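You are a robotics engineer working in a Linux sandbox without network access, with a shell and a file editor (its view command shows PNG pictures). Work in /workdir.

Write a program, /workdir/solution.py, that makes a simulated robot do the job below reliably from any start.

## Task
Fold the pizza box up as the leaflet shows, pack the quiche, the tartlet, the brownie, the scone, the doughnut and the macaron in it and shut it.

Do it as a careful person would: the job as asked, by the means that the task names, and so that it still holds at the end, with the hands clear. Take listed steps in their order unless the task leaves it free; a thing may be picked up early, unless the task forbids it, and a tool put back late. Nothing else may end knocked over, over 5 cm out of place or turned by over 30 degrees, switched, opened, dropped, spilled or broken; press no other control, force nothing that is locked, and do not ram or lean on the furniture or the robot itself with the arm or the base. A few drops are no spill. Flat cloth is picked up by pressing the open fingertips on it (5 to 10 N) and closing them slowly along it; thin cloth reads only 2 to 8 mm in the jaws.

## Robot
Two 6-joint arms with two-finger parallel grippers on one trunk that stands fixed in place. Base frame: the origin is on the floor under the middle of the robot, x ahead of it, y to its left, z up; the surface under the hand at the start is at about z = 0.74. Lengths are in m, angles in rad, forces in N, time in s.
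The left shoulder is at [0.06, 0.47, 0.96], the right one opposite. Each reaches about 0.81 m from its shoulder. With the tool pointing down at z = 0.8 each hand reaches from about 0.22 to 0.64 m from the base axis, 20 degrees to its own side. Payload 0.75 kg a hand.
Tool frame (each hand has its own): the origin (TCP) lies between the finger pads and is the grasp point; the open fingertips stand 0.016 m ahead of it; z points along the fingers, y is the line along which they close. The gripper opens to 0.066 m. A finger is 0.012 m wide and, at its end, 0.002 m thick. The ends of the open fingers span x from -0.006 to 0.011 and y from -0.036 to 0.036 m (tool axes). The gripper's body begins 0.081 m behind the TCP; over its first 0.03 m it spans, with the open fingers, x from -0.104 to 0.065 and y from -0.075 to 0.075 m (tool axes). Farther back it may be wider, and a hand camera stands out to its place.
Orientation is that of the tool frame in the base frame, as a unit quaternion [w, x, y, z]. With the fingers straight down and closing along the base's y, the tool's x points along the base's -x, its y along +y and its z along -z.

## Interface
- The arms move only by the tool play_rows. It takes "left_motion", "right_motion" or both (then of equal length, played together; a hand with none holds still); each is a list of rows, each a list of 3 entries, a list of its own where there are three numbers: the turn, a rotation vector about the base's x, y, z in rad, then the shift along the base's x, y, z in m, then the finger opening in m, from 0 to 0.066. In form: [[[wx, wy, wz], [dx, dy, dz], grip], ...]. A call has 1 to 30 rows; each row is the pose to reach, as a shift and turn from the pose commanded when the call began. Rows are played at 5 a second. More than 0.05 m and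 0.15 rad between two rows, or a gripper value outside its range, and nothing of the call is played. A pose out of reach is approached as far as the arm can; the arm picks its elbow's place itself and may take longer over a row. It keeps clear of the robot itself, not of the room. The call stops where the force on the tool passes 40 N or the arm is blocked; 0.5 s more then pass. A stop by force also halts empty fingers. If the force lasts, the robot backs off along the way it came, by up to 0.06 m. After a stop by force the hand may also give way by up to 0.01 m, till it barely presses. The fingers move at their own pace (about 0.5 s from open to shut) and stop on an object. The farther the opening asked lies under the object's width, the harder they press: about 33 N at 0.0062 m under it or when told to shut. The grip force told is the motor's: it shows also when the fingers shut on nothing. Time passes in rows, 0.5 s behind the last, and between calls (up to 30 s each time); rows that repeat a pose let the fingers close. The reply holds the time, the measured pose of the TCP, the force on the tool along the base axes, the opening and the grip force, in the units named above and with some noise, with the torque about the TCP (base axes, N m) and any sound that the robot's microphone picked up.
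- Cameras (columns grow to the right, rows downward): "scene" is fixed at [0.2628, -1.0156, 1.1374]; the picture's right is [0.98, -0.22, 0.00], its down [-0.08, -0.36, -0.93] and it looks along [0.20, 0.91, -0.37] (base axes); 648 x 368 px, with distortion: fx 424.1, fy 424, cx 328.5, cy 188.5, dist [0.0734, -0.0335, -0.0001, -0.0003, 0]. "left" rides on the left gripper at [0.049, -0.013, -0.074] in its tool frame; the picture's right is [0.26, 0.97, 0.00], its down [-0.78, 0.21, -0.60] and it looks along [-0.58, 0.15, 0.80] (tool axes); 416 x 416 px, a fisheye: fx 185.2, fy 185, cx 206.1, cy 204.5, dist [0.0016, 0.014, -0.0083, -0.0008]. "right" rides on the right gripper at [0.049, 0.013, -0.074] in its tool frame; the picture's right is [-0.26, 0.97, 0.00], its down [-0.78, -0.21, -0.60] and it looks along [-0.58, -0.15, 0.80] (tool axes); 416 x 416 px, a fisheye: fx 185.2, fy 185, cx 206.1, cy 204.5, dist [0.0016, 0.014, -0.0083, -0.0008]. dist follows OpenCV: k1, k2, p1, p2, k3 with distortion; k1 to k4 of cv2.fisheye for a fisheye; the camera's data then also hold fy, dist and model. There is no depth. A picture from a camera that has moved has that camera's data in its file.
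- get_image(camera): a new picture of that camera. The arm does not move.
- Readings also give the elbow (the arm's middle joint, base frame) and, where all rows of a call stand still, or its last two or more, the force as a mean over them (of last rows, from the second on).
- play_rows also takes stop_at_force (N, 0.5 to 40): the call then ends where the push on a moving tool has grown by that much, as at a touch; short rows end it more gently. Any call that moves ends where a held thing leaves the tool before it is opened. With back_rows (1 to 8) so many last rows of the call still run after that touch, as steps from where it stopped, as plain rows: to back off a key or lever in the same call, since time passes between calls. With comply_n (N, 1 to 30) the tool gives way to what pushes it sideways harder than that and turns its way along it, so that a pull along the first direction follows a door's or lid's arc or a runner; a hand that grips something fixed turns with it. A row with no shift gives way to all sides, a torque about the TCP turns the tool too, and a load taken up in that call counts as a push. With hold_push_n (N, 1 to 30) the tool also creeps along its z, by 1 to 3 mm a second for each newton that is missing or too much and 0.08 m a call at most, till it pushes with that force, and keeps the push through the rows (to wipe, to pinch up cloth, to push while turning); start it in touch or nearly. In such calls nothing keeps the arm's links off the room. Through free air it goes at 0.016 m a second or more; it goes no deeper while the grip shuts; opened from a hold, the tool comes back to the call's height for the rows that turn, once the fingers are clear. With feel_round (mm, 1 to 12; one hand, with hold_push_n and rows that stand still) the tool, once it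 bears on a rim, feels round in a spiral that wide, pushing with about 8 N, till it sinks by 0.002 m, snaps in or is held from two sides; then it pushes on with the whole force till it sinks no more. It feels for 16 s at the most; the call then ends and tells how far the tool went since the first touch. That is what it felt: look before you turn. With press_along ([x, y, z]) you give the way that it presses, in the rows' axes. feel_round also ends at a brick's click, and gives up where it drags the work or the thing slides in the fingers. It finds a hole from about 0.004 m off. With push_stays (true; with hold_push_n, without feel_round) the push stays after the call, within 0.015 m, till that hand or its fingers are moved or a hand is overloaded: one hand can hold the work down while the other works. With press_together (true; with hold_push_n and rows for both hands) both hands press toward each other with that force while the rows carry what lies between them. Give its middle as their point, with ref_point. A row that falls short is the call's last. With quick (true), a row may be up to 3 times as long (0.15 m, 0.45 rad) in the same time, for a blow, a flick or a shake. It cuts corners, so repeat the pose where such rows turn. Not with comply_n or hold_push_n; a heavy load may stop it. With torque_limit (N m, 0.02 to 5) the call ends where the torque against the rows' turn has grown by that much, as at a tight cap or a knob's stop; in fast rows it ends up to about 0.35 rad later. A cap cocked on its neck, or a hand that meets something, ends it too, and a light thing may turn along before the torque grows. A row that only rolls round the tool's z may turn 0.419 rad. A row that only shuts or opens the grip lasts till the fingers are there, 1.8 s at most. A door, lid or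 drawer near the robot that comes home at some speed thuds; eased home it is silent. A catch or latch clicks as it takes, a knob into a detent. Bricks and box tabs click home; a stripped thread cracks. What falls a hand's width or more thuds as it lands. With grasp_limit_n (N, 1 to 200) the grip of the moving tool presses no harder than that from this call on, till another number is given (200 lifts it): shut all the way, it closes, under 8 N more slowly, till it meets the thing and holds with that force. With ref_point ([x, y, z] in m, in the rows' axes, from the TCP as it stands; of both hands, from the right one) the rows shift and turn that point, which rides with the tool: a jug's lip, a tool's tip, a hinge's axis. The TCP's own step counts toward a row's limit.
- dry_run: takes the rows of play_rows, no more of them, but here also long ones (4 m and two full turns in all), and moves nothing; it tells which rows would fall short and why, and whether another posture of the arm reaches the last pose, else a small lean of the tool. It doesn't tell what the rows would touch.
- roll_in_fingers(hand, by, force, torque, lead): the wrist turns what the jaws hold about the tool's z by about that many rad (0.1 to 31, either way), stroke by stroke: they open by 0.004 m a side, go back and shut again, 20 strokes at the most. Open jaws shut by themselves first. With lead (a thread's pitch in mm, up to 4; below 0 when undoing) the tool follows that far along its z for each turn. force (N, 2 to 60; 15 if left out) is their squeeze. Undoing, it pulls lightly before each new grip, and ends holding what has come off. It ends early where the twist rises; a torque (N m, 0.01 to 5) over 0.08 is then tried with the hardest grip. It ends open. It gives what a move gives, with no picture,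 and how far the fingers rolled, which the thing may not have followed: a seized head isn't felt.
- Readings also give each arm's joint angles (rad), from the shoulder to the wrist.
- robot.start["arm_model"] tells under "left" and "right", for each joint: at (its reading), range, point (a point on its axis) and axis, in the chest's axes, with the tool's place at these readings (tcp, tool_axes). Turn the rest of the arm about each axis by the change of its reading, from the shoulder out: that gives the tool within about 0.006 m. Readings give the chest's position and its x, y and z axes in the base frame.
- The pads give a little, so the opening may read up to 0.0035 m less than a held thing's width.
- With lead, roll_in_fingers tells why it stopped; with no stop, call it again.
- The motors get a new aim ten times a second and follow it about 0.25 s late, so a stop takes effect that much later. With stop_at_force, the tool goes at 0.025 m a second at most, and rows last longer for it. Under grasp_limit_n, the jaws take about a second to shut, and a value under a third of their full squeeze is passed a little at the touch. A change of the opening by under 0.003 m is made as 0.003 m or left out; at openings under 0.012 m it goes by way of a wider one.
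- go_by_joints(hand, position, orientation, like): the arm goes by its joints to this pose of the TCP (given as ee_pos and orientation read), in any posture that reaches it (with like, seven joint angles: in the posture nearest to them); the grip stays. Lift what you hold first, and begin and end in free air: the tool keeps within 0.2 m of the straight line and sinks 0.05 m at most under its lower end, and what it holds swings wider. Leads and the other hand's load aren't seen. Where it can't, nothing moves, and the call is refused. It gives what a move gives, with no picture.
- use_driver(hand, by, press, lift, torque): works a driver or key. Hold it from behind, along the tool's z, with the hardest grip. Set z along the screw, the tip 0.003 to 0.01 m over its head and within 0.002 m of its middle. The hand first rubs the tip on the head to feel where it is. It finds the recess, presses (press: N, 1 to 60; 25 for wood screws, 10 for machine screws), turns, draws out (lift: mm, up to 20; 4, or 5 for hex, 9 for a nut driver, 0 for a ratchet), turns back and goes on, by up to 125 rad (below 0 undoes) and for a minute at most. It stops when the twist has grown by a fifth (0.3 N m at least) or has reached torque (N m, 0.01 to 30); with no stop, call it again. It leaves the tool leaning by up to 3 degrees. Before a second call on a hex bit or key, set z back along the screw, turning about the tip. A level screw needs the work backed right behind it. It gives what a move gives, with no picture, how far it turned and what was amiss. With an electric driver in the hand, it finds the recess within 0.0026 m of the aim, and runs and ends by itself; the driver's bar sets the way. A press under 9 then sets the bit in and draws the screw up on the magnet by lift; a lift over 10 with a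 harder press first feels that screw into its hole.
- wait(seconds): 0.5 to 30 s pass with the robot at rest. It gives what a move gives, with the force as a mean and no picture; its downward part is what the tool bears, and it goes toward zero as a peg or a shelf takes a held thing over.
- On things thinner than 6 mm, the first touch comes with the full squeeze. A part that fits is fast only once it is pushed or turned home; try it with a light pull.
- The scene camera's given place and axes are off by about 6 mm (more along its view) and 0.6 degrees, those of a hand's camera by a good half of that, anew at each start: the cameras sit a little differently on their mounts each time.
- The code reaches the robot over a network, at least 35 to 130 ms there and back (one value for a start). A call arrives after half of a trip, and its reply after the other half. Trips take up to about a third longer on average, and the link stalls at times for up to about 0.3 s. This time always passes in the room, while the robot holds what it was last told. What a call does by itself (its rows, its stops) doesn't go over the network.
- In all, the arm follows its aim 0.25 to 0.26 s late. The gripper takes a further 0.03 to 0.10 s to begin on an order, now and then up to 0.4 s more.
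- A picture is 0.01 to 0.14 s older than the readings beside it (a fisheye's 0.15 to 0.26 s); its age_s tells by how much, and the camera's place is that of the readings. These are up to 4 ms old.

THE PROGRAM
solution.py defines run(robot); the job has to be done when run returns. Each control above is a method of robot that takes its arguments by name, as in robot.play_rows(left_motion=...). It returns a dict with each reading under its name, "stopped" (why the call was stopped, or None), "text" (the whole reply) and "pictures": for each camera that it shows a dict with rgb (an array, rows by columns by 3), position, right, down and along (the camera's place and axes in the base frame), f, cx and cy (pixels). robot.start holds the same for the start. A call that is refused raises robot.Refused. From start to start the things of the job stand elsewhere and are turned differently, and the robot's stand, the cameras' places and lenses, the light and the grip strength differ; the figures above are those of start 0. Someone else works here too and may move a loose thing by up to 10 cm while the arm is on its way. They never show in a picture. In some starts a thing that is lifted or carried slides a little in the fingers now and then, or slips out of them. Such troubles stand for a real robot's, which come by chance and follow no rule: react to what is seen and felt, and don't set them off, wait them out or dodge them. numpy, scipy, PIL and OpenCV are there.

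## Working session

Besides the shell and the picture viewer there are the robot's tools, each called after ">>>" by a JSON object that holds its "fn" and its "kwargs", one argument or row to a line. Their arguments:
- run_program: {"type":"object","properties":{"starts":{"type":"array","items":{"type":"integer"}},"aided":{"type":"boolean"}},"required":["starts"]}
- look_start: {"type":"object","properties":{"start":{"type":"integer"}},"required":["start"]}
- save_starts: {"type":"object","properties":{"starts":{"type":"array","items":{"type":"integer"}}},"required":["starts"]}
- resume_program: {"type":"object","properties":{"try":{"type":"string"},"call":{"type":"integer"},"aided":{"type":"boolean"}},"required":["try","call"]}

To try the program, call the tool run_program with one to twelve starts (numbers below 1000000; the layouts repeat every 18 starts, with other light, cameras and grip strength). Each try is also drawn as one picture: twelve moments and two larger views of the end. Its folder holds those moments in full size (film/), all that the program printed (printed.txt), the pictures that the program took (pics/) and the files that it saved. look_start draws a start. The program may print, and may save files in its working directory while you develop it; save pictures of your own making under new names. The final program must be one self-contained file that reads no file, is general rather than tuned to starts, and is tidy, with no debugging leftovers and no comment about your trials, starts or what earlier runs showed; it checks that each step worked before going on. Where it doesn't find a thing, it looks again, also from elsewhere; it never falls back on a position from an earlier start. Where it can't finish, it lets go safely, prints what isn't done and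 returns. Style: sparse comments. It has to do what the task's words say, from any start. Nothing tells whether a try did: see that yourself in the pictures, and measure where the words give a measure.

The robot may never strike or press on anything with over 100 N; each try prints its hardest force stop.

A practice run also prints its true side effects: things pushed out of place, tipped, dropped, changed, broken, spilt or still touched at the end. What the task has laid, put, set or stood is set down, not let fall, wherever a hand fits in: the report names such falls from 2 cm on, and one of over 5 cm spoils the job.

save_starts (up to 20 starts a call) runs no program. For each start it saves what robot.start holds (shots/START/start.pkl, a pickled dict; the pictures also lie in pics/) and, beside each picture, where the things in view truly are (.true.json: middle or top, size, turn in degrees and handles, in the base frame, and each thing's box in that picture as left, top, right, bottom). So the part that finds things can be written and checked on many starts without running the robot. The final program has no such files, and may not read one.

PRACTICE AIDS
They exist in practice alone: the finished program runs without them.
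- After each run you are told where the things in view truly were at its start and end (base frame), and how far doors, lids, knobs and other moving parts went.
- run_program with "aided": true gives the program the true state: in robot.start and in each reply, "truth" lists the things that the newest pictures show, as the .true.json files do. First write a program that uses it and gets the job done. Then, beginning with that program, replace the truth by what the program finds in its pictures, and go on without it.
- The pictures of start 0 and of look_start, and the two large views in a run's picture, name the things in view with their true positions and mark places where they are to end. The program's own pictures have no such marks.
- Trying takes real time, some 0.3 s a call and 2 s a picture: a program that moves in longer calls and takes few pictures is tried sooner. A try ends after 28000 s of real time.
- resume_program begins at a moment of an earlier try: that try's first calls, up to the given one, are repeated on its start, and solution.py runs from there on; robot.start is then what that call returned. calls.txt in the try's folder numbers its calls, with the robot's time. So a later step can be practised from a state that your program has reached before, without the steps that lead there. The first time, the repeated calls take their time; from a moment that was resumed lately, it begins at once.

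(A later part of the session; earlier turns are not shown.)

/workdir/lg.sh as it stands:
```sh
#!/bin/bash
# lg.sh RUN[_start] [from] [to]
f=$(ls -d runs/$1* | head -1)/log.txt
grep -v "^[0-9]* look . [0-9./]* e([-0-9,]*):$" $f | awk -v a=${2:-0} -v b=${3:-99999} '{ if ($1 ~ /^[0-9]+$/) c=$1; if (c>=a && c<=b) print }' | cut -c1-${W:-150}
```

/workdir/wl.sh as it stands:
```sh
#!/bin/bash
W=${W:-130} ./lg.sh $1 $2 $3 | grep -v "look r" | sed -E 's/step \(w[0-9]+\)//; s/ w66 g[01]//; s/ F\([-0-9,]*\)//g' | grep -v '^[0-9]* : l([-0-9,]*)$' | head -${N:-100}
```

```bash
cd /workdir && cat src/work.py
```

```text
PARKED = {h: frame(aim(-EZ, -EX), (0.28, -s * 0.33, 0.98)) for h, s in SIGN.items()}
PITCHES = np.arange(-0.6, 0.61, 0.15)
CORNER = 0.0049 * EX


def leaning(hand, point, tilt, spin=0.0):
    """Tool axes that lean away from the shoulder, with the jaws level and the camera underneath."""
    out = rz(spin) @ unit((point - SHOULDER[hand]) * [1, 1, 0])
    return aim(out * np.sin(tilt) - EZ * np.cos(tilt), -out)


def standing(R, point):
    """The tool pose that has the low edge of its fingertips at `point`."""
    return held(R, point, TIP - CORNER * np.clip(8 * R[2, 0], -1, 1))


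def crowding(hand, busy):
    """A penalty on a hand's pose for being near the poses `busy` of the other."""
    others = np.vstack([balls(OTHER[hand], T, OPEN) for T in busy])
    return lambda T: 30 * max(0, 0.04 - gap(balls(hand, T, 0), others))


class Worker(Body):
    """Looking, choosing postures, holding and shifting the box, and trying again."""

    def __init__(self, robot):
        super().__init__(robot)
        self.unsure, self.board, self.food, self.slack, self.held = {}, None, {}, 1.0, None

    def calibrate(self, view):
        if view.hand != 'scene':
            self.world.arrive(view.hand, view.q)
            arm = self.arm[view.hand]
            if min(arm.width, arm.grip) > 0.03 and arm.squeeze < 2:
                self.world.see_fingers(view, arm.width)
        return view

    def study(self, view, spans=(0, 0.05, 0.13)):
        """Fit the box to a picture, also allowing that it has been moved; false if it isn't seen."""
        world = self.world
        self.calibrate(view)
        world.loosen()
        x, P = world.x, world.P
        best = 0.35, x, P, None
        tried = []  #dev
        for span in spans:
            world.x, world.P = x.copy(), P.copy()
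            if span > 0.1:
                world.loosen(0.05, 0.2)
            score, settled = world.fit(view, self.unsure, span)
            tried.append((score, world.expected))  #dev
            score -= 1.5 * span + 0.01 * max(0, world.surprise(x, P) - 8)
            best = max(best, (score, world.x, world.P, settled), key=lambda k: k[0])
            if best[0] > 0.6:
                break
        _, world.x, world.P, settled = best
        doubts = world.doubtful(view) - {*self.unsure, *WALL} if settled is not None and view.hand != 'scene' else ()
        if doubts:
            before, score = (world.x, world.P), world.agreement(view)
            world.x, world.P = world.x.copy(), world.P.copy()
            was = world.angles  #dev
            world.loosen(0.01, 0.02)
            if world.fit(view, {n: (world.angles[n], 0.3) for n in doubts})[0] < score + 0.05:
                world.x, world.P = before
            print('  doubts', {n: (round(np.degrees(was[n])), round(np.degrees(world.angles[n]))) for n in doubts})  #dev
        looked(self, view, tried, settled)  #dev
        self.unsure = {n: guess for n, guess in self.unsure.items() if n not in (settled or ())}
        return settled is not None

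    def look(self, hand):
        """Check that the box is where the move was planned for."""
        before = self.world.get('box')
        if not self.study(self.picture(hand)):
            raise Trouble('the box is not seen')
        if np.abs((self.world.get('box') - before) * (1, 1, 0.12)).max() > 0.025:
            raise Trouble('the box has moved')

    def glance(self, hand, **guesses):
        """See what a move has done to the box."""
        self.world.loosen(0.01, 0.04)
        if not self.study(self.picture(hand)):
            self.survey()

    def expect(self, name, angle, spread=0.3):
        self.unsure[name] = angle, spread
        self.world.set_angle(name, angle, 0.01)

    def vantages(self, hands, point, distance=0.15, lean=0.5):
        """Poses to look at a point from, the easiest first."""
        poses = [(h, held(leaning(h, point, tilt, spin), point, distance * EZ), abs(tilt - lean) + 0.3 * abs(spin))
                 for h, tilt, spin in product(hands, (0.2, 0.55, 0.9), (0, -0.8, 0.8))]
        rated = [(self.cost(h, [T], margin=0.04, tips=0) + bias, h, T) for h, T, bias in poses]
        return [(h, T) for cost, h, T in sorted(rated, key=lambda k: k[0]) if cost < 3]

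    def survey(self):
        """Look at the box from one side after another, till it and the creases last worked on are known."""
        frames, seen = self.world.frames(), False
        name = next(iter(self.unsure), 'base')
        point = apply(frames[name], vec(*np.mean(PANELS[name][3], 0), 0))
        for hand in HANDS:
            self.clear(hand)
        for k, (hand, T) in enumerate(self.vantages(HANDS, point)[:4]):
            self.park(OTHER[hand])
            self.travel(hand, T, OPEN)
            seen |= self.study(self.picture(hand))
            if seen and (k or not self.unsure):
                break
        if not seen:
            for hand in HANDS:
                self.park(hand)
            self.discover([self.picture(c) for c in ('scene', 'right', 'left')])
        self.unsure = {}

    def discover(self, views):
        """Find the box anywhere before the robot, and the board."""
        world = self.world
        world.forget(world.at['box'], (0.42, -0.18, 0), 0.1)
        world.forget(world.at['box'], world.locate(views, 0.24), (0.02, 0.02, 0.05))
        if sum(self.study(view, (0, 0.08)) for view in views) < 2:
            raise Trouble('the box is not found')
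        self.board = find_board(world, views)
        self.obstruct()

    def obstruct(self, *leave):
        """List what the hands have to keep off, besides the box."""
        ring = np.array([(np.cos(a), np.sin(a)) for a in np.arange(8) * np.pi / 4])
        beyond_box = frame(ry(np.pi / 2), (0.6, -0.3, TABLE + 0.1)), np.array([(.1, -.25), (.1, .25), (-.1, .25), (-.1, -.25)])
        self.fixtures = [beyond_box, (self.board if self.food else raised(self.board, 0.026), BOARD)]
        self.fixtures += [(frame(p=p + k * PASTRIES[n][1] * EZ), ring * 0.027)
                          for n, (p, _) in self.food.items() if n not in leave for k in (0.3, 1)]

    def angle(self, *names):
        """The sum of these creases' angles, as seen."""
        if set(names) & set(self.unsure):
            self.survey()
        return sum(self.world.angles[n] for n in names)

    def attempt(self, what, done, action, tries):
        self.slack = 1.0
        for k in range(tries + 1):
            try:
                if done():
                    return True
                if k < tries:
                    tell(self, f'== {what}')  #dev
                    action()
            except (Trouble, self.robot.Refused) as trouble:
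                print(f'{what}: {trouble}')
                self.recover()
        return False

    def recover(self):
        for _ in range(2):
            try:
                return self.survey()
            except (Trouble, self.robot.Refused) as trouble:
                print(f'looking again: {trouble}')

    def clear(self, hand):
        """Let go and draw back, if the hand is down at the work."""
        arm = self.arm[hand]
        T = arm.pose
        if T[2, 3] < TABLE + 0.07 or self.room(hand, [T], arm.width) < 0.005:
            with suppress(Trouble):
                wider = arm.width + 0.015 * (arm.grip > 0 or arm.width > 0.001)
                self.play(hand, [raised(T, 0.004)] * 6, [arm.grip] * 3 + [wider] * 3)
            with suppress(Trouble):
                self.play(hand, through([T, backed(T, 0.06), frame(p=(0, -0.02 * SIGN[hand], 0.03)) @ backed(T, 0.06)]))

    def park(self, hand):
        if np.linalg.norm(self.arm[hand].pose[:3, 3] - PARKED[hand][:3, 3]) > 0.04:
            self.travel(hand, PARKED[hand])

    def choose(self, options, path, bias, margin=0.004, **room):
        """The option (a hand, and more) whose path is easiest and clearest."""
        rated = []
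        for option in sorted(options, key=lambda k: bias(*k)):
            if rated and bias(*option) > min(rated)[0]:
                break
            poses = path(*option)
            rated.append((self.cost(option[0], poses, margin=margin, **room) + bias(*option), len(rated), option, poses))
        cost, _, option, poses = min(rated)
        print('  chose', *[np.round(k, 2) if not isinstance(k, str) else k for k in option], f'cost {cost:.2f} strain {strain(option[0], poses):.2f}')  #dev
        if strain(option[0], poses) > 1.3:
            self.slack *= 0.5
            raise Trouble('out of reach')
        return option

    def bear_down(self, hand, T, force):
        self.play(hand, [T] * 4, loads=[wrench(T, -f * EZ) for f in np.linspace(2, force, 4)])
        arm = self.arm[hand]
        higher = apply(arm.pose, TIP)[2] - apply(T, TIP)[2]
        if abs(higher) > 0.003: print(f'  touch {higher * 1e3:.0f}')  #dev
        if higher < -0.002:
            self.play(hand, [raised(T, max(higher, -0.008))] * 2, loads=wrench(T, -force * EZ))

    def lift_off(self, hand, height=0.08):
        T = self.arm[hand].goal
        self.play(hand, [raised(T, 0.002)] + line(T, raised(T, height)), free=True)

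    def pin(self, hand, spots, busy):
        """Hold the box down with a fingertip, away from the poses `busy` of the other hand."""
        def path(hand, spot, tilt):
            point = apply(self.world.box, (*spot, 0.001))
            T = standing(leaning(hand, point, tilt), point)
            return [raised(T, 0.06), raised(T, 0.006), T]

        crowded = crowding(hand, busy)
        how = self.choose(product([hand], spots, np.arange(0, 0.81, 0.1)), path, lambda *k: abs(k[2] - 0.3) + crowded(path(*k)[2]), width=0)
        self.travel(hand, path(*how)[0], 0.0)
        self.look(hand)
        self.move(hand, path(*how)[1], exact=0.002)
        self.bear_down(hand, path(*how)[2], 15)
        tell(self, 'pinned', hand)  #dev

    def board_edge(self, x, lane):
        """The board's least y within `lane` of x."""
        corners = apply(self.board, np.c_[BOARD, np.zeros(4)])
        rim = np.vstack([np.linspace(a, b, 20) for a, b in zip(corners, np.roll(corners, 1, 0))])
        return rim[np.abs(rim[:, 0] - x) < lane, 1].min(initial=1.0)

    def put(self, near, far, y, room, heading=0.0):
        """See that the box is between two x, at y but `room` short of the board, and turned to `heading` if it has a wall to turn it by."""
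        for _ in range(3):
            x0, y0, yaw = self.world.get('box')
            walls = [n for n in ('side-', 'side+') if self.angle(n) > 1.15]
            x, turn = np.clip(x0, near + 0.005, far - 0.005), heading if walls else yaw
            y1 = min(y, self.board_edge(x, (0.115 if len(walls) == 2 else 0.16) + 0.1 * abs(turn)) - room - 0.04 * abs(turn))
            if (np.abs([x0 - x, y0 - y1 - 0.002, yaw - turn]) < self.slack * vec(0.012, 0.017, 0.1)).all():
                return
            stops = [(x0, min(y0, y1), yaw), (x, min(y0, y1), turn), (x, y1, turn)]
            boxes = [frame(rz(a), (x, y, TABLE + CARD / 2)) for x, y, a in stops]
            self.park('left')
            self.pull(walls, boxes) if walls else self.drag(boxes)
            self.world.forget(self.world.at['box'], stops[-1], (0.02, 0.02, 0.1))
            tell(self, f'put at {np.round(stops[-1], 3)}', 'right')  #dev
            self.glance('right')

    def drag(self, boxes):
        """Slide the flat blank through these poses under a fingertip."""
        self.pin('right', [(np.clip(0.36 - boxes[0][0, 3], -0.02, 0.04), 0)], [PARKED['left']])
        hold = inv(self.world.box) @ self.arm['right'].goal
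        poses = through([box @ hold for box in [self.world.box] + boxes], 0.012)
        self.play('right', poses, loads=[wrench(T, -12 * EZ) for T in poses])
        self.lift_off('right')

    def pull(self, walls, boxes):
        """Slide the box through these poses by one of its side walls."""
        self.play('right', through(self.take_side(walls, boxes), 0.01, 0.04), free=True)
        self.leave_side()

    def take_side(self, walls, boxes, spots=(0,), busy=(PARKED['left'],)):
        """Grip a side wall from above; tells the tool's poses for the box as it lies and as in `boxes`."""
        def path(hand, wall, v, c, pitch):
            first, hold = [held(rx(pitch) @ aim(-EZ, c * EY), vec(u if wall == 'side+' else -u, v, 0.028))
                           for u in (0.0965 + 0.04 * np.cos(self.world.angles[wall]), 0.0965)]
            return [raised(self.world.box @ first, 0.05)] + [box @ hold for box in [self.world.box] + boxes]

        crowded = crowding('right', busy)
        how = self.choose(product(['right'], walls, spots, (-1, 1), PITCHES), path,
                          lambda *k: abs(k[4]) + 5 * abs(k[2]) + crowded(path(*k)[1]), margin=-1)
        self.travel('right', path(*how)[0], 0.04)
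        self.look('right')
        poses = path(*how)[1:]
        self.play('right', [raised(path(*how)[0], -0.02), poses[0]], free=True)
        self.play('right', poses[:1] * 3, 0.0, grasp_limit_n=20)
        self.held = how[1], self.world.angles[how[1]]
        self.world.set_angle(how[1], 1.56, 0.02)
        self.world.loosen(0.004)
        return poses

    def leave_side(self):
        T = self.arm['right'].goal
        self.world.set_angle(*self.held, 0.05)
        self.play('right', [T] * 3 + line(T, raised(T, 0.07)), 0.04)
```

```bash
cd /workdir && cat src/arm.py && cat src/x1.py src/main.py src/dev.py src/devlog.py
```

```text
STIFFNESS = vec(108, 312, 212, 67, 138, 31)
FRICTION = vec(4.5, 11.7, 6.5, 2.8, 3, 4) * 1e-3
SCATTER = vec(1.3, 1.3, 2.2, 3, 3.5, 3.5) * 1e-3
SLACK = vec(1.2, 1.2, 2, 3, 3, 3) * 1e-3
DECK = (0.175, 0.84)
OTHER = dict(zip(HANDS, HANDS[::-1]))


class Trouble(Exception):
    """A step went wrong and may be tried again."""


def sag(hand, q):
    T, on, axes = chain(hand, q)
    return (np.cross(T[:3, 3] - 0.1 * T[:3, 2] - on, EZ) * axes).sum(1) * vec(0, .044, .04, .09, .06, 0)


def held(R, point, local=TIP):
    """The tool pose with these axes that has the tool's point `local` at `point`."""
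    return frame(R, point - R @ local)


def raised(T, height):
    return frame(T[:3, :3], T[:3, 3] + height * EZ)


def line(A, B, step=0.03, turn=0.1):
    n = int(max(np.linalg.norm(B[:3, 3] - A[:3, 3]) / step, np.linalg.norm(logr(B[:3, :3] @ A[:3, :3].T)) / turn)) + 1
    return [blend(A, B, k / n) for k in range(1, n + 1)]


def through(poses, step=0.03, turn=0.1):
    return [T for A, B in zip(poses, poses[1:]) for T in line(A, B, step, turn)]


def backed(T, distance):
    return T @ frame(p=(0, 0, -distance))


def wrench(T, force, at=TIP):
    return np.r_[force, np.cross(T[:3, :3] @ at, force)]


def strain(hand, poses):
    """How awkward the worst stretch of this path is; over 1 it can't be played."""
    worst, q = 0, None
    for T in poses[:1] + through(poses, 0.06, 0.25):
        last, q = q, ik(hand, T, q)
        worst = max(worst, (stretch(hand, T) - 0.53) / 0.06, (0.4 - np.minimum(q - Q_LOW, Q_HIGH - q).min()) / 0.3,
                    (0.45 - q[4]) / 0.4, 0 if last is None else (np.abs(q - last).max() - 0.3) / 0.5)
    return worst


FINGER = np.array([(.003, .003, .008, .006), (.002, .006, -.007, .010), (0, .009, -.025, .015), (0, .012, -.048, .022)])
PALM = np.array([(.05, 0, -.08, .025), (-.045, 0, -.125, .025), (-.083, 0, -.115, .03), (0, 0, -.13, .036), (0, 0, -.17, .04),
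                 (0, 0, -.21, .04), (.005, .02, -.095, .026), (.005, -.02, -.095, .026)])


def balls(hand, T, width):
    """Spheres that stand for the hand and forearm, from the fingertips back."""
    fingers = [(x, s * (width / 2 + y), z, r) for x, y, z, r in FINGER for s in (-1, 1)]
    tool = np.vstack([fingers, [(.005, s * max(.04, width / 2 + .021), -.092, .022) for s in (-1, 1)], PALM])
    on = chain(hand, ik(hand, T))[1]
    return np.vstack([np.c_[apply(T, tool[:, :3]), tool[:, 3]], np.c_[np.linspace(on[3], on[2], 6)[1:], np.full(5, .04)]])


def gap(a, b):
    return (np.linalg.norm(a[:, None, :3] - b[:, :3], axis=2) - a[:, None, 3] - b[:, 3]).min()


def slab_gap(spheres, T, shape):
    """The least distance from spheres to a flat convex outline in the frame T."""
    p = apply(inv(T), spheres[:, :3])
    return (np.hypot(beyond(p, shape).clip(0), p[:, 2]) - spheres[:, 3]).min()


def whole_arm(hand, T, width):
    on = chain(hand, ik(hand, T))[1]
    return np.vstack([balls(hand, T, width), np.c_[np.linspace(on[2], on[0] - 0.1 * EZ, 9), np.full(9, .05)]])


class Arm:
    """Turns true tool poses into commands, allowing for sag, friction, play and the force to be put on."""

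    def __init__(self, hand, world, reply):
        self.hand, self.world = hand, world
        self.way, self.grip, self.extra = np.zeros(6), OPEN, np.zeros(6)
        self.lag = np.c_[np.zeros(6), FRICTION]
        self.doubt = np.array([np.diag([0.004**2, (0.25 * f)**2]) for f in FRICTION])
        self.take(reply)
        self.relax()
        self.resync()

    def take(self, reply):
        self.read = tool_frame(reply, self.hand)
        self.q = joints(reply, self.hand)
        if stretch(self.hand, self.read) < 0.59 and abs(self.q[4]) > 0.3:
            self.q = ik(self.hand, self.read, self.q)
        self.width = reply[self.hand + '_grip_width']
        self.squeeze = reply[self.hand + '_finger_force']
        self.force = np.array(reply.get(self.hand + '_mean force', reply[self.hand + '_wrist_force']))

    def relax(self):
        self.command = fk(self.hand, self.q + 0.9 * sag(self.hand, self.q))

    def resync(self):
        self.goal, self.wanted, self.load, self.extra = self.pose, self.q.copy(), np.zeros(6), np.zeros(6)
        self.doubt[:, 0, 0] += 0.006**2

    @property
    def pose(self):
        return self.world.tool(self.hand, self.q, self.way, self.read)

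    def plan(self, poses, loads):
        """For each pose: the command, and what the joints should then read."""
        rows, way = [], self.way
        wanted = self.wanted if self.load.any() or self.extra.any() else self.q
        active = np.full(6, self.extra.any())
        for T, load in zip(poses, loads):
            q = ik(self.hand, T, wanted)
            step = q - self.world.error(self.hand, q, way) - wanted
            moves = (step * way > 0) & (active | (np.abs(step) > SLACK / 2)) | (np.abs(step) > SLACK * np.where(active, 0.5, 1.5))
            way, active = np.where(moves, np.sign(step), way), active | moves
            wanted = np.where(moves, q - self.world.error(self.hand, q, way), wanted)
            push = jacobian(self.hand, q).T @ load / STIFFNESS
            aimed = wanted + sag(self.hand, wanted) + self.lag[:, 0] + self.lag[:, 1] * np.where(active, way, np.clip(2 * push / FRICTION, -0.7, 0.7)) + push + self.extra
            rows.append((fk(self.hand, aimed), way, wanted, T, load))
        return rows

    def learn(self, before):
        """After a move through free air: how far each joint rests behind its command."""
        behind = ik(self.hand, self.command, self.q) - self.q - sag(self.hand, self.q)
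        self.doubt[:, 0, 0] += min(0.005 * np.linalg.norm(self.q - before), 0.004)**2
        for j in np.flatnonzero(np.abs(self.q - before) > 0.004):
            h = vec(1, self.way[j])
            spread = h @ self.doubt[j] @ h + SCATTER[j]**2
            gain = self.doubt[j] @ h / spread
            self.lag[j] += gain * np.clip(behind[j] - h @ self.lag[j], -3 * spread**0.5, 3 * spread**0.5)
            self.doubt[j] -= np.outer(gain, h @ self.doubt[j])


class Body:
    def __init__(self, robot):
        self.robot, self.world = robot, World()
        self.arm = {h: Arm(h, self.world, robot.start) for h in HANDS}
        self.sounds, self.fixtures = [], []

    def take(self, reply):
        for arm in self.arm.values():
            arm.take(reply)
        self.sounds += [str(v) for k, v in reply.items() if 'sound' in k or 'hear' in k]

    def play(self, hand, poses, grips=None, loads=None, free=False, firm=0.0, carrying=False, **options):
        """Move a hand through true poses, with an opening and a push for each or for all."""
        arm, other, n = self.arm[hand], self.arm[OTHER[hand]], len(poses)
        grips = np.broadcast_to(arm.grip if grips is None else grips, n).clip(0, OPEN)
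        arm.extra = np.clip(arm.extra + firm * (arm.wanted - arm.q), -0.08, 0.08) if firm else np.zeros(6)
        todo = list(zip(arm.plan(poses, np.broadcast_to(0.0 if loads is None else loads, (n, 6))), grips))
        while todo:
            rows, kept, before = [], other.command, arm.q
            for row, grip in todo:
                rows += [((C, *row[1:]), grip) for C in line(rows[-1][0][0] if rows else arm.command, row[0], 0.048, 0.145)]
            part, todo = rows[:30], rows[30:]
            (_, arm.way, arm.wanted, arm.goal, arm.load), arm.grip = part[-1]
            stop = self.send(hand, [(row[0], grip) for row, grip in part], **options)
            gave = re.search(r'row (\d+).*left the tool', stop)
            if gave and not carrying:
                todo = rows[min(int(gave[1]), len(part)) - 1:]
                if other.load.any() or other.extra.any():
                    self.send(other.hand, [(C, other.grip) for C in line(other.command, kept, 0.048, 0.145)])
            elif stop:
                for arm in self.arm.values():
                    arm.resync()
                raise Trouble(stop)
        if free:
            arm.learn(before)

    def send(self, hand, rows, **options):
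        """Play commanded poses and openings; tells why they were cut short. A stop relaxes both arms."""
        A = self.arm[hand].command
        motion = [[logr(C[:3, :3] @ A[:3, :3].T).tolist(), (C[:3, 3] - A[:3, 3]).tolist(), float(grip)] for C, grip in rows]
        reply = self.robot.play_rows(**{hand + '_motion': motion}, **options)
        self.take(reply)
        self.arm[hand].command = rows[-1][0]
        if reply['stopped']:
            print('  stop', hand, reply['stopped'][8:60])  #dev
            for arm in self.arm.values():
                arm.relax()
        return reply['stopped'] or ''.join(str(v) for k, v in reply.items() if 'out of reach' in k)

    def move(self, hand, T, grip=None, step=0.03, exact=None, **options):
        """A straight move through free air; with `exact`, the fingertips end within about that of their place."""
        arm = self.arm[hand]
        poses = line(arm.goal, T, step)
        if exact and len(poses) > 1:
            poses.insert(-1, blend(poses[-2], T, 0.75))
        self.play(hand, poses, grip, free=True, **options)
        for _ in range(2 if exact else 0):
            if self.miss(hand) > exact:
                self.play(hand, [T], free=True)

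    def miss(self, hand):
        arm = self.arm[hand]
        tips = [TIP + s * arm.width / 2 * EY for s in (-1, 1)]
        return np.linalg.norm(apply(arm.pose, tips) - apply(arm.goal, tips), axis=1).max()

    def room(self, hand, poses, width=OPEN, skip=(), tips=0, frames=None):
        """The least gap to anything, leaving out the panels `skip` and the first `tips` spheres of each finger."""
        spheres = np.vstack([balls(hand, T, w)[2 * tips:] for T, w in zip(poses, np.broadcast_to(width, len(poses)))])
        other, frames = self.arm[OTHER[hand]], frames or self.world.frames()
        x, z, r = spheres[:, 0], spheres[:, 2], spheres[:, 3]
        gaps = [slab_gap(spheres, frames[n], PANELS[n][3]) for n in NAMES if n not in skip]
        gaps += [(z - r).min() - TABLE, (np.hypot((x - DECK[0]).clip(0), (z - DECK[1]).clip(0)) - r).min()]
        gaps += [gap(spheres, balls(other.hand, other.pose, other.width)) - 0.01]
        return min(gaps + [slab_gap(spheres, T, shape) for T, shape in self.fixtures])

    def cost(self, hand, poses, width=OPEN, margin=0.012, tips=3, **options):
        awkward = strain(hand, poses)
        if awkward > 3:
            return 10 + awkward
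        return awkward + 3 * max(0, awkward - 0.9) + max(0, margin - self.room(hand, poses, width, tips=tips, **options)) * 100

    def travel(self, hand, T, grip=None, **options):
        """To T by the safest of a few ways: out of the present place, across by the joints, and in."""
        arm = self.arm[hand]
        width = max(arm.width, grip or 0)

        def ways(X):
            return [[X]] + [[X, raised(X, h)] for h in (0.03, 0.07, 0.12, 0.2)] + \
                   [[X, backed(X, d), raised(backed(X, d), h)] for d in (0.04, 0.09) for h in (0, 0.06, 0.14)]

        def rated(X, w):
            least = min(0.015, self.room(hand, [X], w, tips=1) - 0.002)
            return [(max(0, strain(hand, P) - max(0.9, strain(hand, [X]))) * 10 + len(through(P)) * 0.01 +
                     max(0, least - self.room(hand, [X] + through(P, 0.015), w, tips=1)) * 300, P) for P in ways(X)]

        def across(A, B):
            return [fk(hand, q) for q in np.linspace(ik(hand, A, arm.q), ik(hand, B), 14)]

        pairs = sorted(((a + b, out, back) for a, out in rated(arm.goal, arm.width) for b, back in rated(T, width)), key=lambda k: k[0])
        best = (np.inf,)
        for base, out, back in pairs:
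            if base < best[0]:
                total = base + max(0, 0.03 - self.room(hand, across(out[-1], back[-1]), width)) * 60
                best = min(best, (total, out, back), key=lambda k: k[0])
        _, out, back = best
        if best[0] > 1.2: print('travel cost', hand, round(best[0], 2), len(out), len(back))  #dev
        if len(out) > 1:
            self.play(hand, through(out), free=True)
        try:
            self.jump(hand, back[-1])
        except self.robot.Refused:
            print('refused')  #dev
            self.play(hand, across(out[-1], back[-1]), free=True)
        if len(back) > 2:
            self.move(hand, back[1], grip)
        self.move(hand, T, grip, **options)

    def jump(self, hand, T):
        """Go by the joints, which also makes the commanded pose known again."""
        arm = self.arm[hand]
        q = ik(hand, T) - self.world.error(hand, ik(hand, T), 0)
        q = q + sag(hand, q)
        C, before = fk(hand, q), arm.q
        x, y, z, w = Rot.from_matrix(C[:3, :3]).as_quat()
        self.take(self.robot.go_by_joints(hand=hand, position=C[:3, 3].tolist(), orientation=[w, x, y, z],
                                          like=np.insert(q, 2, 0).tolist()))
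        arm.way = np.where(np.abs(arm.q - before) > 0.01, np.sign(arm.q - before), arm.way)
        arm.command, arm.goal, arm.wanted, arm.load, arm.extra = C, arm.pose, arm.q, np.zeros(6), np.zeros(6)
        arm.learn(before)

    def picture(self, camera):
        return self.view(self.robot.get_image(camera=camera)['pictures'][camera], camera)

    def view(self, cam, camera):
        spheres = np.vstack([whole_arm(h, a.pose, a.width) for h, a in self.arm.items() if h != camera])
        if camera == 'scene':
            return View(cam, camera).mask(camera_frame(cam), spheres)
        arm, mount = self.arm[camera], self.world.mount(camera)
        return View(cam, camera, arm.q, arm.way, arm.read).mask(arm.pose @ mount, spheres, mount, arm.width)


def job(robot):
    B = begin(robot, Job)
    print(B.attempt('locking the front wall', B.wall_locked, B.front_wall, 3))


def job(robot):
    B = begin(robot, Job)
    print('LEFT', B.work()[:1])


TRUE = {'side+': 'left side', 'side-': 'right side', 'front ear+': 'left front ear', 'front ear-': 'right front ear',
        'back ear+': 'left back ear', 'back ear-': 'right back ear', 'wing+': 'left lid wing', 'wing-': 'right lid wing',
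        'front': 'front wall', 'top': 'wall top', 'inner': 'inner wall', 'back': 'back wall', 'lid': 'lid', 'flap': 'lid flap'}
SHORT = {k: k.replace('front ear', 'fe').replace('back ear', 'be').replace('side', 's').replace('wing', 'w') for k in TRUE}
SEEN, LOG = {}, []
import builtins as _bi


def print(*a):
    LOG.append(re.sub(r'np.float\d+\(([^)]*)\)', r'\1', ' '.join(map(str, a))))


def truth(reply):
    return {t['name']: t for t in reply.get('truth', [])}


def tell(B, label, hand=None, least=1.5):
    reply = B.robot.log[-1][2]
    t = truth(reply)
    s = f'{B.robot.count} {label}:'
    for k, n in TRUE.items():
        a = t.get('pizza box ' + n)
        if a and abs(a['now'] - SEEN.get(k, 0)) > least:
            s += f" {SHORT[k]}={a['now']:.0f}"
            SEEN[k] = a['now']
    if 'pizza box' in t:
        b = t['pizza box']
        p = vec(*np.multiply(b['centre'], 1e3), wrap(np.radians(b['yaw'] - 180)) * 57.3, b['tilt'])
        if np.abs(p - SEEN.get('box', 0)).max() > 2.5:
            s += " box(%.0f,%.0f,%.0f,%.0f,t%.0f)" % tuple(p)
            SEEN['box'] = p
    for h in ([hand] if isinstance(hand, str) else hand or []):
        a = B.arm[h]
        p = (apply(a.pose, TIP) - apply(a.goal, TIP)) @ B.world.box[:3, :3] * 1e3
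        s += f" {h[0]}({p[0]:.0f},{p[1]:.0f},{p[2]:.0f}) w{a.width*1e3:.0f} g{a.squeeze:.0f} F({a.force[0]:.0f},{a.force[1]:.0f},{a.force[2]:.0f})"
    s += ''.join(f' <{k}: {v}>' for k, v in reply.items() if 'hear' in k)
    print(s)


def looked(B, view, tried, settled):
    t, W = truth(B.robot.log[-1][2]), B.world
    s = f'look {view.hand[0]} ' + ' '.join(f'{a:.2f}/{n}' for a, n in tried) + (' LOST' if settled is None else '')
    if 'pizza box' in t:
        b = t['pizza box']
        s += ' e(%.0f,%.0f,%.0f)' % tuple((W.get('box') - [*b['centre'][:2], wrap(np.radians(b['yaw'] - 180))]) * [1e3, 1e3, 57.3])
    else:
        s += ' at(%.0f,%.0f,%.0f)' % tuple(W.get('box') * [1e3, 1e3, 57.3])
    for k, n in TRUE.items():
        a, est = t.get('pizza box ' + n), np.degrees(W.angles[k])
        if k in B.unsure or a and abs(a['now'] - est) > 5:
            s += f' [{SHORT[k]}~{est:.0f}' + (f' lead {W.leads.get(k, -1):.0f}' if k in B.unsure else '') + (' !' if a and abs(a['now'] - est) > 5 else '') + ']'
    tell(B, s)


def begin(robot, cls):
    B = thaw(cls, robot, RESUME) if RESUME else cls(robot)
    robot.B = B
    return B


def run(robot):
    import traceback, time
    np.set_printoptions(precision=4, suppress=True, linewidth=170)
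    robot = Logged(robot)
    t0 = time.process_time()
    try:
        job(robot)
    except Exception:
        print(traceback.format_exc())
    finally:
        robot.save()
        open('log.txt', 'w').write('\n'.join(LOG) + '\n')
        _bi.print(f'{robot.count} calls, cpu {time.process_time() - t0:.0f}', *[k for k in LOG if not k[0].isdigit() and not k.startswith('  chose')][-4:], sep='\n')


def spotted(B, name, found):
    t = truth(B.robot.log[-1][2]).get(name)
    s = f'{B.robot.count} see {name} {found[0]:.2f} ({found[1][0]*1e3:.0f},{found[1][1]*1e3:.0f},{found[1][2]*1e3:.0f})'
    if t:
        s += ' e(%.0f,%.0f) z%.0f tilt%.0f' % (*((found[1] - t['centre'])[:2] * 1e3), t['centre'][2] * 1e3, t['tilt'])
        if name == 'brownie':
            s += ' turn e%.0f' % (np.degrees(wrap(4 * (found[2] - np.radians(t['yaw'])))) / 4)
    print(s)


import pickle as _pk, base64 as _b64, copy as _cp


class Logged:
    def __init__(self, robot):
        self.r, self.log, self.states, self.first = robot, [], {}, 0
        self.start, self.Refused = robot.start, robot.Refused
        self.log.append(('start', {}, robot.start, None))
        self.note, self.B = None, None

    def __getattr__(self, name):
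        def call(**kw):
            if self.B is not None:
                self.states[self.count] = freeze(self.B)
            r = getattr(self.r, name)(**kw)
            self.log.append((name, kw, r, self.note))
            self.note = None
            return r
        return call

    @property
    def count(self):
        return self.first + len(self.log) - 1

    def save(self):
        if self.B is not None:
            self.states[self.count] = freeze(self.B)
        _pk.dump(self.log, open('log.pkl', 'wb'))
        _pk.dump((self.first, self.states), open('states.pkl', 'wb'))


def freeze(B):
    d = {k: v for k, v in vars(B).items() if k not in ('robot', 'world', 'arm')}
    return _pk.dumps(dict(body=d, world={k: v for k, v in vars(B.world).items() if k != 'debug'},
                          arm={h: {k: v for k, v in vars(a).items() if k != 'world'} for h, a in B.arm.items()}))


def thaw(cls, robot, text):
    first, raw = _pk.loads(_b64.b64decode(text))
    s = _pk.loads(raw)
    B = cls.__new__(cls)
    s['body'].pop('packed', None)
    vars(B).update(s['body'])
    B.robot, B.world, B.arm = robot, World(), {}
    vars(B.world).update(s['world'])
    for h in HANDS:
        a = B.arm[h] = Arm.__new__(Arm)
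        vars(a).update(s['arm'][h])
        a.world = B.world
        vars(a).setdefault('extra', np.zeros(6))
    robot.first = first
    vars(B).setdefault('fixtures', [])
    vars(B).setdefault('slack', 1.0)
    return B
```

```bash
cd /workdir && cat src/base.py src/model.py
```

```text
import re
from contextlib import suppress
from functools import partial
from itertools import dropwhile, product

import numpy as np
import cv2
from scipy.spatial.transform import Rotation as Rot

HANDS = ('left', 'right')
SIGN = {'left': -1.0, 'right': 1.0}
SHOULDER = {'left': np.array([0.06, 0.47, 0.96]), 'right': np.array([0.06, -0.47, 0.96])}
UPPER, BEND, FORE, HAND = 0.3059, np.arctan2(0.06, 0.3), 0.3, 0.1997
Q_LOW = np.array([-3.05, -1.81, 0.04, -3.05, -1.83, -3.05])
Q_HIGH = np.array([3.05, 1.22, 3.10, 3.05, 2.19, 3.05])
EX, EY, EZ = np.eye(3)


def vec(*a):
    return np.array(a, float)


def unit(v):
    v = np.asarray(v, float)
    return v / np.linalg.norm(v)


def rotv(w):
    return Rot.from_rotvec(w).as_matrix()


def logr(R):
    return Rot.from_matrix(R).as_rotvec()


def rx(a):
    c, s = np.cos(a), np.sin(a)
    return np.array([[1, 0, 0], [0, c, -s], [0, s, c]])


def ry(a):
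    c, s = np.cos(a), np.sin(a)
    return np.array([[c, 0, s], [0, 1, 0], [-s, 0, c]])


def rz(a):
    c, s = np.cos(a), np.sin(a)
    return np.array([[c, -s, 0], [s, c, 0], [0, 0, 1]])


def frame(R=np.eye(3), p=(0, 0, 0)):
    T = np.eye(4)
    T[:3, :3], T[:3, 3] = R, p
    return T


def inv(T):
    return frame(T[:3, :3].T, -T[:3, :3].T @ T[:3, 3])


def apply(T, P):
    return np.asarray(P, float) @ T[:3, :3].T + T[:3, 3]


def wrap(a):
    return (a + np.pi) % (2 * np.pi) - np.pi


def blend(A, B, t):
    return frame(rotv(t * logr(B[:3, :3] @ A[:3, :3].T)) @ A[:3, :3], A[:3, 3] + t * (B[:3, 3] - A[:3, 3]))


def chain(hand, q):
    """Tool pose, and a point on and the direction of each joint's axis."""
    s = SIGN[hand]
    R0 = rz(s * q[0])
    p0 = SHOULDER[hand]
    p2 = p0 + R0 @ ry(q[1] + BEND) @ EZ * UPPER
    R2 = R0 @ ry(q[1] + q[2] - np.pi / 2)
    p4 = p2 + R2[:, 0] * FORE
    R3 = R2 @ rx(s * q[3])
    R4 = R3 @ ry(q[4])
    T = frame(R4 @ rx(s * q[5]) @ ry(np.pi / 2), p4 + R4[:, 0] * HAND)
    axes = np.array([s * EZ, R0[:, 1], R0[:, 1], s * R2[:, 0], R3[:, 1], s * R4[:, 0]])
    return T, np.array([p0, p0, p2, p4, p4, p4]), axes


def fk(hand, q):
    return chain(hand, q)[0]


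def jacobian(hand, q, point=None):
    T, P, A = chain(hand, q)
    return np.vstack([np.cross(A, (T[:3, 3] if point is None else point) - P).T, A.T])


def stretch(hand, T):
    return np.linalg.norm(T[:3, 3] - HAND * T[:3, 2] - SHOULDER[hand])


def ik(hand, T, near=None):
    s = SIGN[hand]
    w = T[:3, 3] - HAND * T[:3, 2] - SHOULDER[hand]
    d = min(np.linalg.norm(w), UPPER + FORE - 1e-4)
    yaw = np.arctan2(w[1], w[0])
    lean = np.arctan2(np.hypot(w[0], w[1]), w[2])
    q1 = lean - np.arccos((UPPER**2 + d * d - FORE**2) / (2 * UPPER * d)) - BEND
    q2 = np.pi - np.arccos((UPPER**2 + FORE**2 - d * d) / (2 * UPPER * FORE)) + BEND
    M = (rz(yaw) @ ry(q1 + q2 - np.pi / 2)).T @ T[:3, :3] @ ry(-np.pi / 2)
    a, b, c = np.arctan2(M[1, 0], -M[2, 0]), np.arccos(np.clip(M[0, 0], -1, 1)), np.arctan2(M[0, 1], M[0, 2])
    if near is not None and abs(s * a - near[3]) > abs(s * wrap(a + np.pi) - near[3]):
        a, b, c = wrap(a + np.pi), -b, wrap(c + np.pi)
    q = np.array([s * yaw, q1, q2, s * a, b, s * c])
    if near is not None:
        q[5] = near[5] + wrap(q[5] - near[5])
    return q


def rays(cam, uv):
    """Unit rays of pixels, in the camera's axes."""
    x = (np.asarray(uv, float).reshape(-1, 2) - [cam['cx'], cam['cy']]) / [cam['f'], cam['fy']]
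    k = cam['dist']
    if cam['model'] == 'fisheye':
        td = np.linalg.norm(x, axis=1)
        t = td.copy()
        for _ in range(8):
            t = td / (1 + k[0] * t**2 + k[1] * t**4 + k[2] * t**6 + k[3] * t**8)
        return np.c_[x * (np.sin(t) / np.maximum(td, 1e-9))[:, None], np.cos(t)]
    p = cv2.undistortPoints(x[:, None], np.eye(3), np.array(k, float))[:, 0]
    d = np.c_[p, np.ones(len(p))]
    return d / np.linalg.norm(d, axis=1)[:, None]


def pixels(cam, q):
    """Pixels of points given in the camera's axes."""
    k = cam['dist']
    if cam['model'] == 'fisheye':
        r = np.hypot(q[:, 0], q[:, 1])
        t = np.minimum(np.arctan2(r, q[:, 2]), 1.45)
        td = t * (1 + k[0] * t**2 + k[1] * t**4 + k[2] * t**6 + k[3] * t**8)
        x = q[:, :2] * (td / np.maximum(r, 1e-12))[:, None]
    else:
        x = q[:, :2] / np.maximum(q[:, 2:], 1e-3)
        r2 = np.minimum((x**2).sum(1), 1.5)
        a, b = x[:, 0], x[:, 1]
        s = 1 + k[0] * r2 + k[1] * r2**2 + k[4] * r2**3
        x = np.c_[a * s + 2 * k[2] * a * b + k[3] * (r2 + 2 * a * a), b * s + k[2] * (r2 + 2 * b * b) + 2 * k[3] * a * b]
    return x * [cam['f'], cam['fy']] + [cam['cx'], cam['cy']]


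def camera_frame(cam):
    M = np.array([cam['right'], cam['down'], cam['along']], float).T
    return frame(Rot.from_matrix(M).as_matrix(), cam['position'])


def tool_frame(reply, hand):
    w, x, y, z = reply[hand + '_orientation']
    return frame(Rot.from_quat([x, y, z, w]).as_matrix(), reply[hand + '_ee_pos'])


def joints(reply, hand):
    return np.delete(np.array(reply[hand + '_joint angles'], float), 2)


def aim(along, camera_side):
    """Tool axes from the way the fingers point and the side that the camera is on."""
    z = unit(along)
    x = unit(camera_side - z * np.dot(camera_side, z))
    return np.array([x, np.cross(z, x), z]).T


# The box's own frame: x toward its left side, y toward its front, z up from the middle of the card.
TABLE, CARD = 0.74, 0.003


def make_panels():
    def mirrored(points):
        return points + [(-x, y) for x, y in points[::-1]]

    panels = {'base': (None, (0, 0), (1, 0), mirrored([(.0965, -.1015), (.0965, .1015)]))}
    for name, parent, at, way, half in [
            ('front', 'base', .1015, 1, [(.098, .1015), (.098, .1515)]),
            ('top', 'front', .1515, 1, [(.094, .1515), (.094, .1585)]),
            ('inner', 'top', .1585, 1, [(.0935, .1585), (.091, .2058)]),
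            ('back', 'base', -.1015, -1, [(.097, -.1515), (.097, -.1015)]),
            ('lid', 'back', -.1515, -1, [(.092, -.345), (.092, -.1515)]),
            ('flap', 'lid', -.345, -1, [(.075, -.3866), (.0874, -.345)])]:
        panels[name] = (parent, (0, at), (0, way), mirrored(half))
    for s, tag in ((1, '+'), (-1, '-')):
        for name, parent, at, way, shape in [
                ('side', 'base', (.0965, 0), (1, 0), [(.0965, -.098), (.1461, -.098), (.1461, .098), (.0965, .098)]),
                ('front ear', 'side' + tag, (.12, .098), (0, 1),
                 [(.0998, .098), (.1461, .098), (.1461, .1325), (.1349, .1575), (.0998, .1575)]),
                ('back ear', 'side' + tag, (.12, -.098), (0, -1),
                 [(.0995, -.1551), (.1344, -.1551), (.1443, -.1351), (.1443, -.098), (.0995, -.098)]),
                ('wing', 'lid', (.092, -.25), (1, 0),
                 [(.092, -.3384), (.1338, -.3217), (.1338, -.2024), (.1162, -.172), (.1, -.1587), (.092, -.155)])]:
            panels[name + tag] = (parent, (s * at[0], at[1]), (s * way[0], way[1]), [(s * x, y) for x, y in shape[::s]])
    return panels


PANELS = make_panels()
NAMES = list(PANELS)
HINGES = NAMES[1:]
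EARS = ('back ear-', 'back ear+', 'front ear+', 'front ear-')
WALL = ('front', 'top', 'inner')
LID = ('back', 'lid', 'flap')
CUT, HOLE, FOLD = range(3)


def lineage(name):
    return [] if name == 'base' else lineage(PANELS[name][0]) + [name]


def make_marks():
    """Points along every edge and crease: panel, kind, hinge, place, outward direction."""
    marks = []

    def add(name, kind, hinge, a, b):
        a, b = vec(*a, 0), vec(*b, 0)
        n = max(1, int(np.linalg.norm(b - a) / 0.005))
        for t in (np.arange(n) + 0.5) / n:
            marks.append((NAMES.index(name), kind, hinge, a + t * (b - a), np.cross(unit(b - a), EZ)))

    for name, (_, _, _, shape) in PANELS.items():
        near = [n for n in HINGES if n == name or PANELS[n][0] == name]
        for a, b in zip(shape, shape[1:] + shape[:1]):
            on = [n for n in near if all(abs(np.dot(np.subtract(p, PANELS[n][1]), PANELS[n][2])) < 1e-4 for p in (a, b))]
            if on:
                add(name, FOLD, NAMES.index(on[0]), a, b)
            elif name == 'inner' and a[1] == b[1]:
                for x0, x1, y in ((.091, .073, .2058), (.068, .038, .2087), (.033, -.033, .2058),
                                  (-.038, -.068, .2087), (-.073, -.091, .2058)):
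                    add(name, CUT, 0, (x0, y), (x1, y))
            else:
                add(name, CUT, 0, a, b)
    for x0, x1 in ((.035, .0715), (-.0715, -.035)):
        slot = [(x0, .092), (x0, .0973), (x1, .0973), (x1, .092)]
        for a, b in zip(slot, slot[1:] + slot[:1]):
            add('base', HOLE, 0, a, b)
    return [np.array(column) for column in zip(*marks)]


MARK_PANEL, MARK_KIND, MARK_HINGE, MARK_AT, MARK_OUT = make_marks()
MOVED_BY = np.array([[h in lineage(n) for h in HINGES] for n in NAMES])


def panel_frames(box, angles):
    """For each panel, the transform from its place in the flat blank to its place in the room."""
    frames = {'base': box}
    for name in HINGES:
        parent, at, way, _ = PANELS[name]
        R = rotv(np.cross(vec(*way, 0), EZ) * angles[name])
        frames[name] = frames[parent] @ frame(R, vec(*at, 0) - R @ vec(*at, 0))
    return frames


def first_hit(frames, eye, directions, skip=None):
    """Distance along each ray to the nearest panel."""
    best = np.full(len(directions), np.inf)
    for k, name in enumerate(NAMES):
        R = frames[name][:3, :3]
        o, d = (eye - frames[name][:3, 3]) @ R, directions @ R
        t = -o[2] / np.where(np.abs(d[:, 2]) < 1e-9, 1e-9, d[:, 2])
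        inside = (t > 0) & (beyond(o[:2] + d[:, :2] * t[:, None], PANELS[name][3]) < 0)
        if skip is not None:
            inside &= skip != k
        best[inside] = np.minimum(best, t)[inside]
    return best


def beyond(points, shape):
    """How far points lie outside a convex outline."""
    shape = np.array(shape)
    out = (np.roll(shape, -1, 0) - shape) @ [[0, -1], [1, 0]]
    out = out / np.linalg.norm(out, axis=1)[:, None]
    return (points[:, :2] @ out.T - (shape * out).sum(1)).max(1)
```

```bash
cd /workdir && ls runs | tail -8; ./wl.sh 085 | cut -c1-230 | head -90; echo ----; ./wl.sh 088 | cut -c1-230 | head -40
```

```text
082_start2
082_start5
083_start2
084_start2
085_start2
086_start2
087_start2
088_start2
  wall (229, -0.0, 0.0, 0.0) (177, 23.0, 28.0, 18.0)
380 look l 0.95/230 e(6,-1,-1): s-=76 fe+=90 fe-=89 be-=90 box(385,-225,742,0,t0)
380 == locking the front wall:
  chose right side- -1 0.0 cost 0.00 strain 0.00
389 put at [ 0.36  -0.168 -0.15 ]: box(357,-168,741,-9,t0) r(-1,2,1) w40 g0
  chose left 1 -0.0 -0.06 cost 0.33 strain 0.00
  chose right side- -1 0.0 cost 0.00 strain 0.00
  doubts {'side-': (76, 90)}
400 look l 0.70/170 e(5,-1,-1): s-=89 box(361,-168,741,-9,t0)
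402 tipped: s-=84 box(357,-168,753,-9,t5) l(-0,-1,-0) r(0,-0,-1) w2 g23
404 down: s-=90 front=5 top=3 inner=2 box(355,-171,741,-9,t0) l(0,3,-1) r(-0,-1,1) w2 g23
407 : front=11 top=7 inner=6 l(3,6,-3)
408 : front=22 top=10 inner=9 l(3,4,-1)
409 : front=40 l(4,2,1)
410 : front=29 top=5 inner=4 l(-1,-2,1)
411 : front=16 top=1 inner=1 l(1,0,-1)
  wall (230, 15.0, 3.0, 1.0) (181, -1.0, 38.0, 22.0)
418 look l 0.92/235 e(5,-2,0) [front~15 lead -1]: s-=77
418 == locking the front wall:
  chose left -1 -0.6 -0.02 cost 1.23 strain 0.55
  chose right [ 0.   -0.07] 0.2 cost 0.72 strain 0.24
428 pinned: r(-1,-1,1) w0 g8
436 : front=25 l(-0,0,1)
437 : front=33 top=4 inner=4 l(0,1,-0)
438 : front=45 top=7 inner=6 l(1,2,-0)
439 : front=59 l(1,1,1)
440 : front=69 l(2,3,0)
441 : fe-=105 front=94 l(-4,-2,-1)
442 : s+=75 fe-=126 front=97 top=12 inner=9 l(-4,-2,1)
443 : s-=73 fe-=148 front=102 l(-2,0,-3)
444 : s-=70 fe-=151 front=105 top=18 l(1,3,-0)
445 : s-=67 top=38 l(1,-1,2)
446 : s-=66 front=108 top=59 l(0,-2,3)
  wall (109, 57.0, 32.0, 24.0) (77, 51.0, 57.0, 36.0)
455 look l 0.57/195 e(-7,-3,2) [s+~77 !] [front~57 lead -1 !] [top~32 lead -1] [inner~24 lead -1 !]: s+=63 fe-=89 front=63 top=32 
455 == locking the front wall:
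  chose right side- -1 0.0 cost 0.00 strain 0.00
464 put at [ 0.38 -0.14  0.  ]: s-=77 box(381,-138,741,-1,t0) r(-3,0,-3) w40 g0
  chose left 1 -0.0 -0.06 cost 0.82 strain 0.52
  chose right [ 0.   -0.07] 0.2 cost 0.10 strain 0.00
472 pinned: r(-0,-1,1) w0 g17
475 look l 0.49/205 0.49/205 0.81/124 e(3,-5,0) [s+~76 !] [inner~22 !]:
477 : front=65 l(-1,0,-1) w46 g0
478 : front=73 l(0,1,0) w46 g0
479 : front=81 l(-0,1,-0) w46 g0
480 : fe-=95 front=90 l(-0,-1,-0) w46 g0
481 : fe-=109 front=94 top=40 l(-0,1,-1) w45 g0
482 : fe-=121 front=96 top=46 inner=4 l(-0,-1,-0) w42 g0
483 : fe-=126 top=50 l(2,-0,2) w43 g1
484 : fe-=132 front=98 top=54 inner=6 l(2,-1,4) w40 g1
485 : s-=74 fe-=136 l(1,-2,7) w38 g2
486 : top=57 inner=9 l(2,-2,12) w37 g0
487 : l(2,-5,16) w34 g0
488 : front=99 top=58 l(2,-7,20) w30 g0
locking the front wall: the card does not give way
497 look l 0.74/174 e(2,-6,-0) [front~59 lead 28] [inner~21 !]: fe-=89 front=63 top=32 inner=1
  wall (173, 64.0, 15.0, 8.0) (156, 57.0, 36.0, 22.0)
503 look l 0.74/205 e(4,-8,-0) [top~15 !] [inner~8 !]:
False
----
  wall (230, -0.0, 0.0, -0.0) (172, 33.0, 23.0, 2.0)
380 look l 0.95/231 e(6,-1,-1): s-=76 fe+=90 fe-=89 be-=90 box(385,-225,742,0,t0)
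380 == locking the front wall:
  chose right side- 0 -1 0.0 cost 0.00 strain 0.00
389 put at [ 0.36  -0.168 -0.15 ]: box(357,-167,742,-9,t0) r(0,2,1) w40 g0
  chose left -1 -0.2 cost 0.77 strain 0.57
  chose right side- -0.07 1 0.6 cost 1.45 strain 0.50
locking the front wall: row 2 (row 2: the arm would meet the robot's body; short by 0.004 m and 0.017 rad)
405 look l 0.65/218 e(-9,6,0) [s-~91 !] [be-~88 !]: be-=69 box(369,-171,742,-10,t0)
  wall (157, -4.0, 5.0, -0.0) (86, 98.0, 81.0, 100.0)
411 look l 0.62/276 e(-2,-2,-1) [s-~88 !] [be-~87 !] [top~5 !]:
411 == locking the front wall:
  chose left -1 -0.3 cost 0.79 strain 0.49
  chose right side- -0.07 1 0.6 cost 1.51 strain 0.56
locking the front wall: row 1 (row 1: the arm would meet the robot's body; short by 0.006 m and 0.017 rad)
427 look l 0.93/181 e(0,-2,1) [s-~83 !] [be-~87 !]:
  wall (166, 0.0, -2.0, -0.0) (166, -9.0, 18.0, -6.0)
433 look l 0.74/241 e(4,-3,-0) [be-~88 !]:
433 == locking the front wall:
  chose right side- 0 -1 0.0 cost 0.00 strain 0.00
442 put at [ 0.36  -0.168 -0.15 ]: box(355,-165,742,-9,t0) r(0,0,-1) w40 g0
  chose left -1 -0.2 cost 0.77 strain 0.57
  chose right side- -0.07 1 0.6 cost 1.45 strain 0.50
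locking the front wall: row 3 (row 3: the arm would meet the robot's body; short by 0.003 m and 0.0 rad)
457 look l 0.95/179 e(5,-2,0) [be-~86 !]: box(362,-169,742,-11,t0)
  wall (171, 0.0, -1.0, -0.0) (170, -9.0, 17.0, -6.0)
463 look l 0.75/243 e(5,-3,-0) [be-~86 !]:
False
```

```bash
cd /workdir && cat t34.py | head -30; cat lib.py; grep -l "robot's body" runs/*/log.txt runs/*/printed.txt 2>/dev/null | head -30
```

```text
import sys,glob,pickle,numpy as np
d=glob.glob(f'/workdir/runs/{sys.argv[1]}*')[0]
log=pickle.load(open(d+'/log.pkl','rb')); first=pickle.load(open(d+'/states.pkl','rb'))[0]
for k in range(int(sys.argv[2]),int(sys.argv[3])+1):
    n,kw,r,_=log[k-first]
    s=f'{k} {n} '
    for h in ('left','right'):
        if h+'_motion' in kw:
            s+=h[0]+' '+','.join('%.0f'%(x[2]*1e3) for x in kw[h+'_motion'])+' -> w%.1f g%.0f '%(r[h+'_grip_width']*1e3,r[h+'_finger_force'])
    print(s,{a:b for a,b in kw.items() if 'motion' not in a and a not in('position','orientation','like')},str(r.get('stopped') or '')[:110])
from dv import *
import types,time
def build(*mods):
    src=''.join(open(f'/workdir/src/{n}.py').read() for n in ('base','model','track','food','arm','work','fold','pack','job','devlog','dev')+mods)
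    m=types.ModuleType('sol'); m.RESUME=None; exec(compile(src,'sol','exec'),m.__dict__); return m
def views(m,run,st=None):
    d=glob.glob(f'/workdir/runs/{int(run):03d}_start{"*" if st is None else st}')[0]
    L=pickle.load(open(d+'/log.pkl','rb')); first,S=pickle.load(open(d+'/states.pkl','rb'))
    for s in shots(L):
        n=s['i']+first
        if n not in S: continue
        a=pickle.loads(S[n]); W=m.World(); vars(W).update(a['world'])
        if s['cam']=='scene': v=m.View(s['pic'],'scene')
        else:
            k=a['arm'][s['cam']]; v=m.View(s['pic'],s['cam'],k['q'],k['way'],k['read'])
        sp=np.vstack([m.whole_arm(h,W.tool(h,k['q'],k['way'],k['read']),k['width']) for h,k in a['arm'].items() if h!=s['cam']])
        v.mask(W.camera(v),sp,*(() if s['cam']=='scene' else (W.mount(s['cam']),a['arm'][s['cam']]['width'])))
        yield n,W,v,{k:np.radians(s['truth']['pizza box '+t]['now']) for k,t in m.TRUE.items() if 'pizza box '+t in s['truth']},a,s
runs/077_start14/log.txt
runs/088_start2/log.txt
runs/002_start0/printed.txt
runs/014_start15/printed.txt
runs/015_start15/printed.txt
runs/022_start15/printed.txt
runs/036_start15/printed.txt
runs/037_start15/printed.txt
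runs/077_start14/printed.txt
runs/088_start2/printed.txt
```

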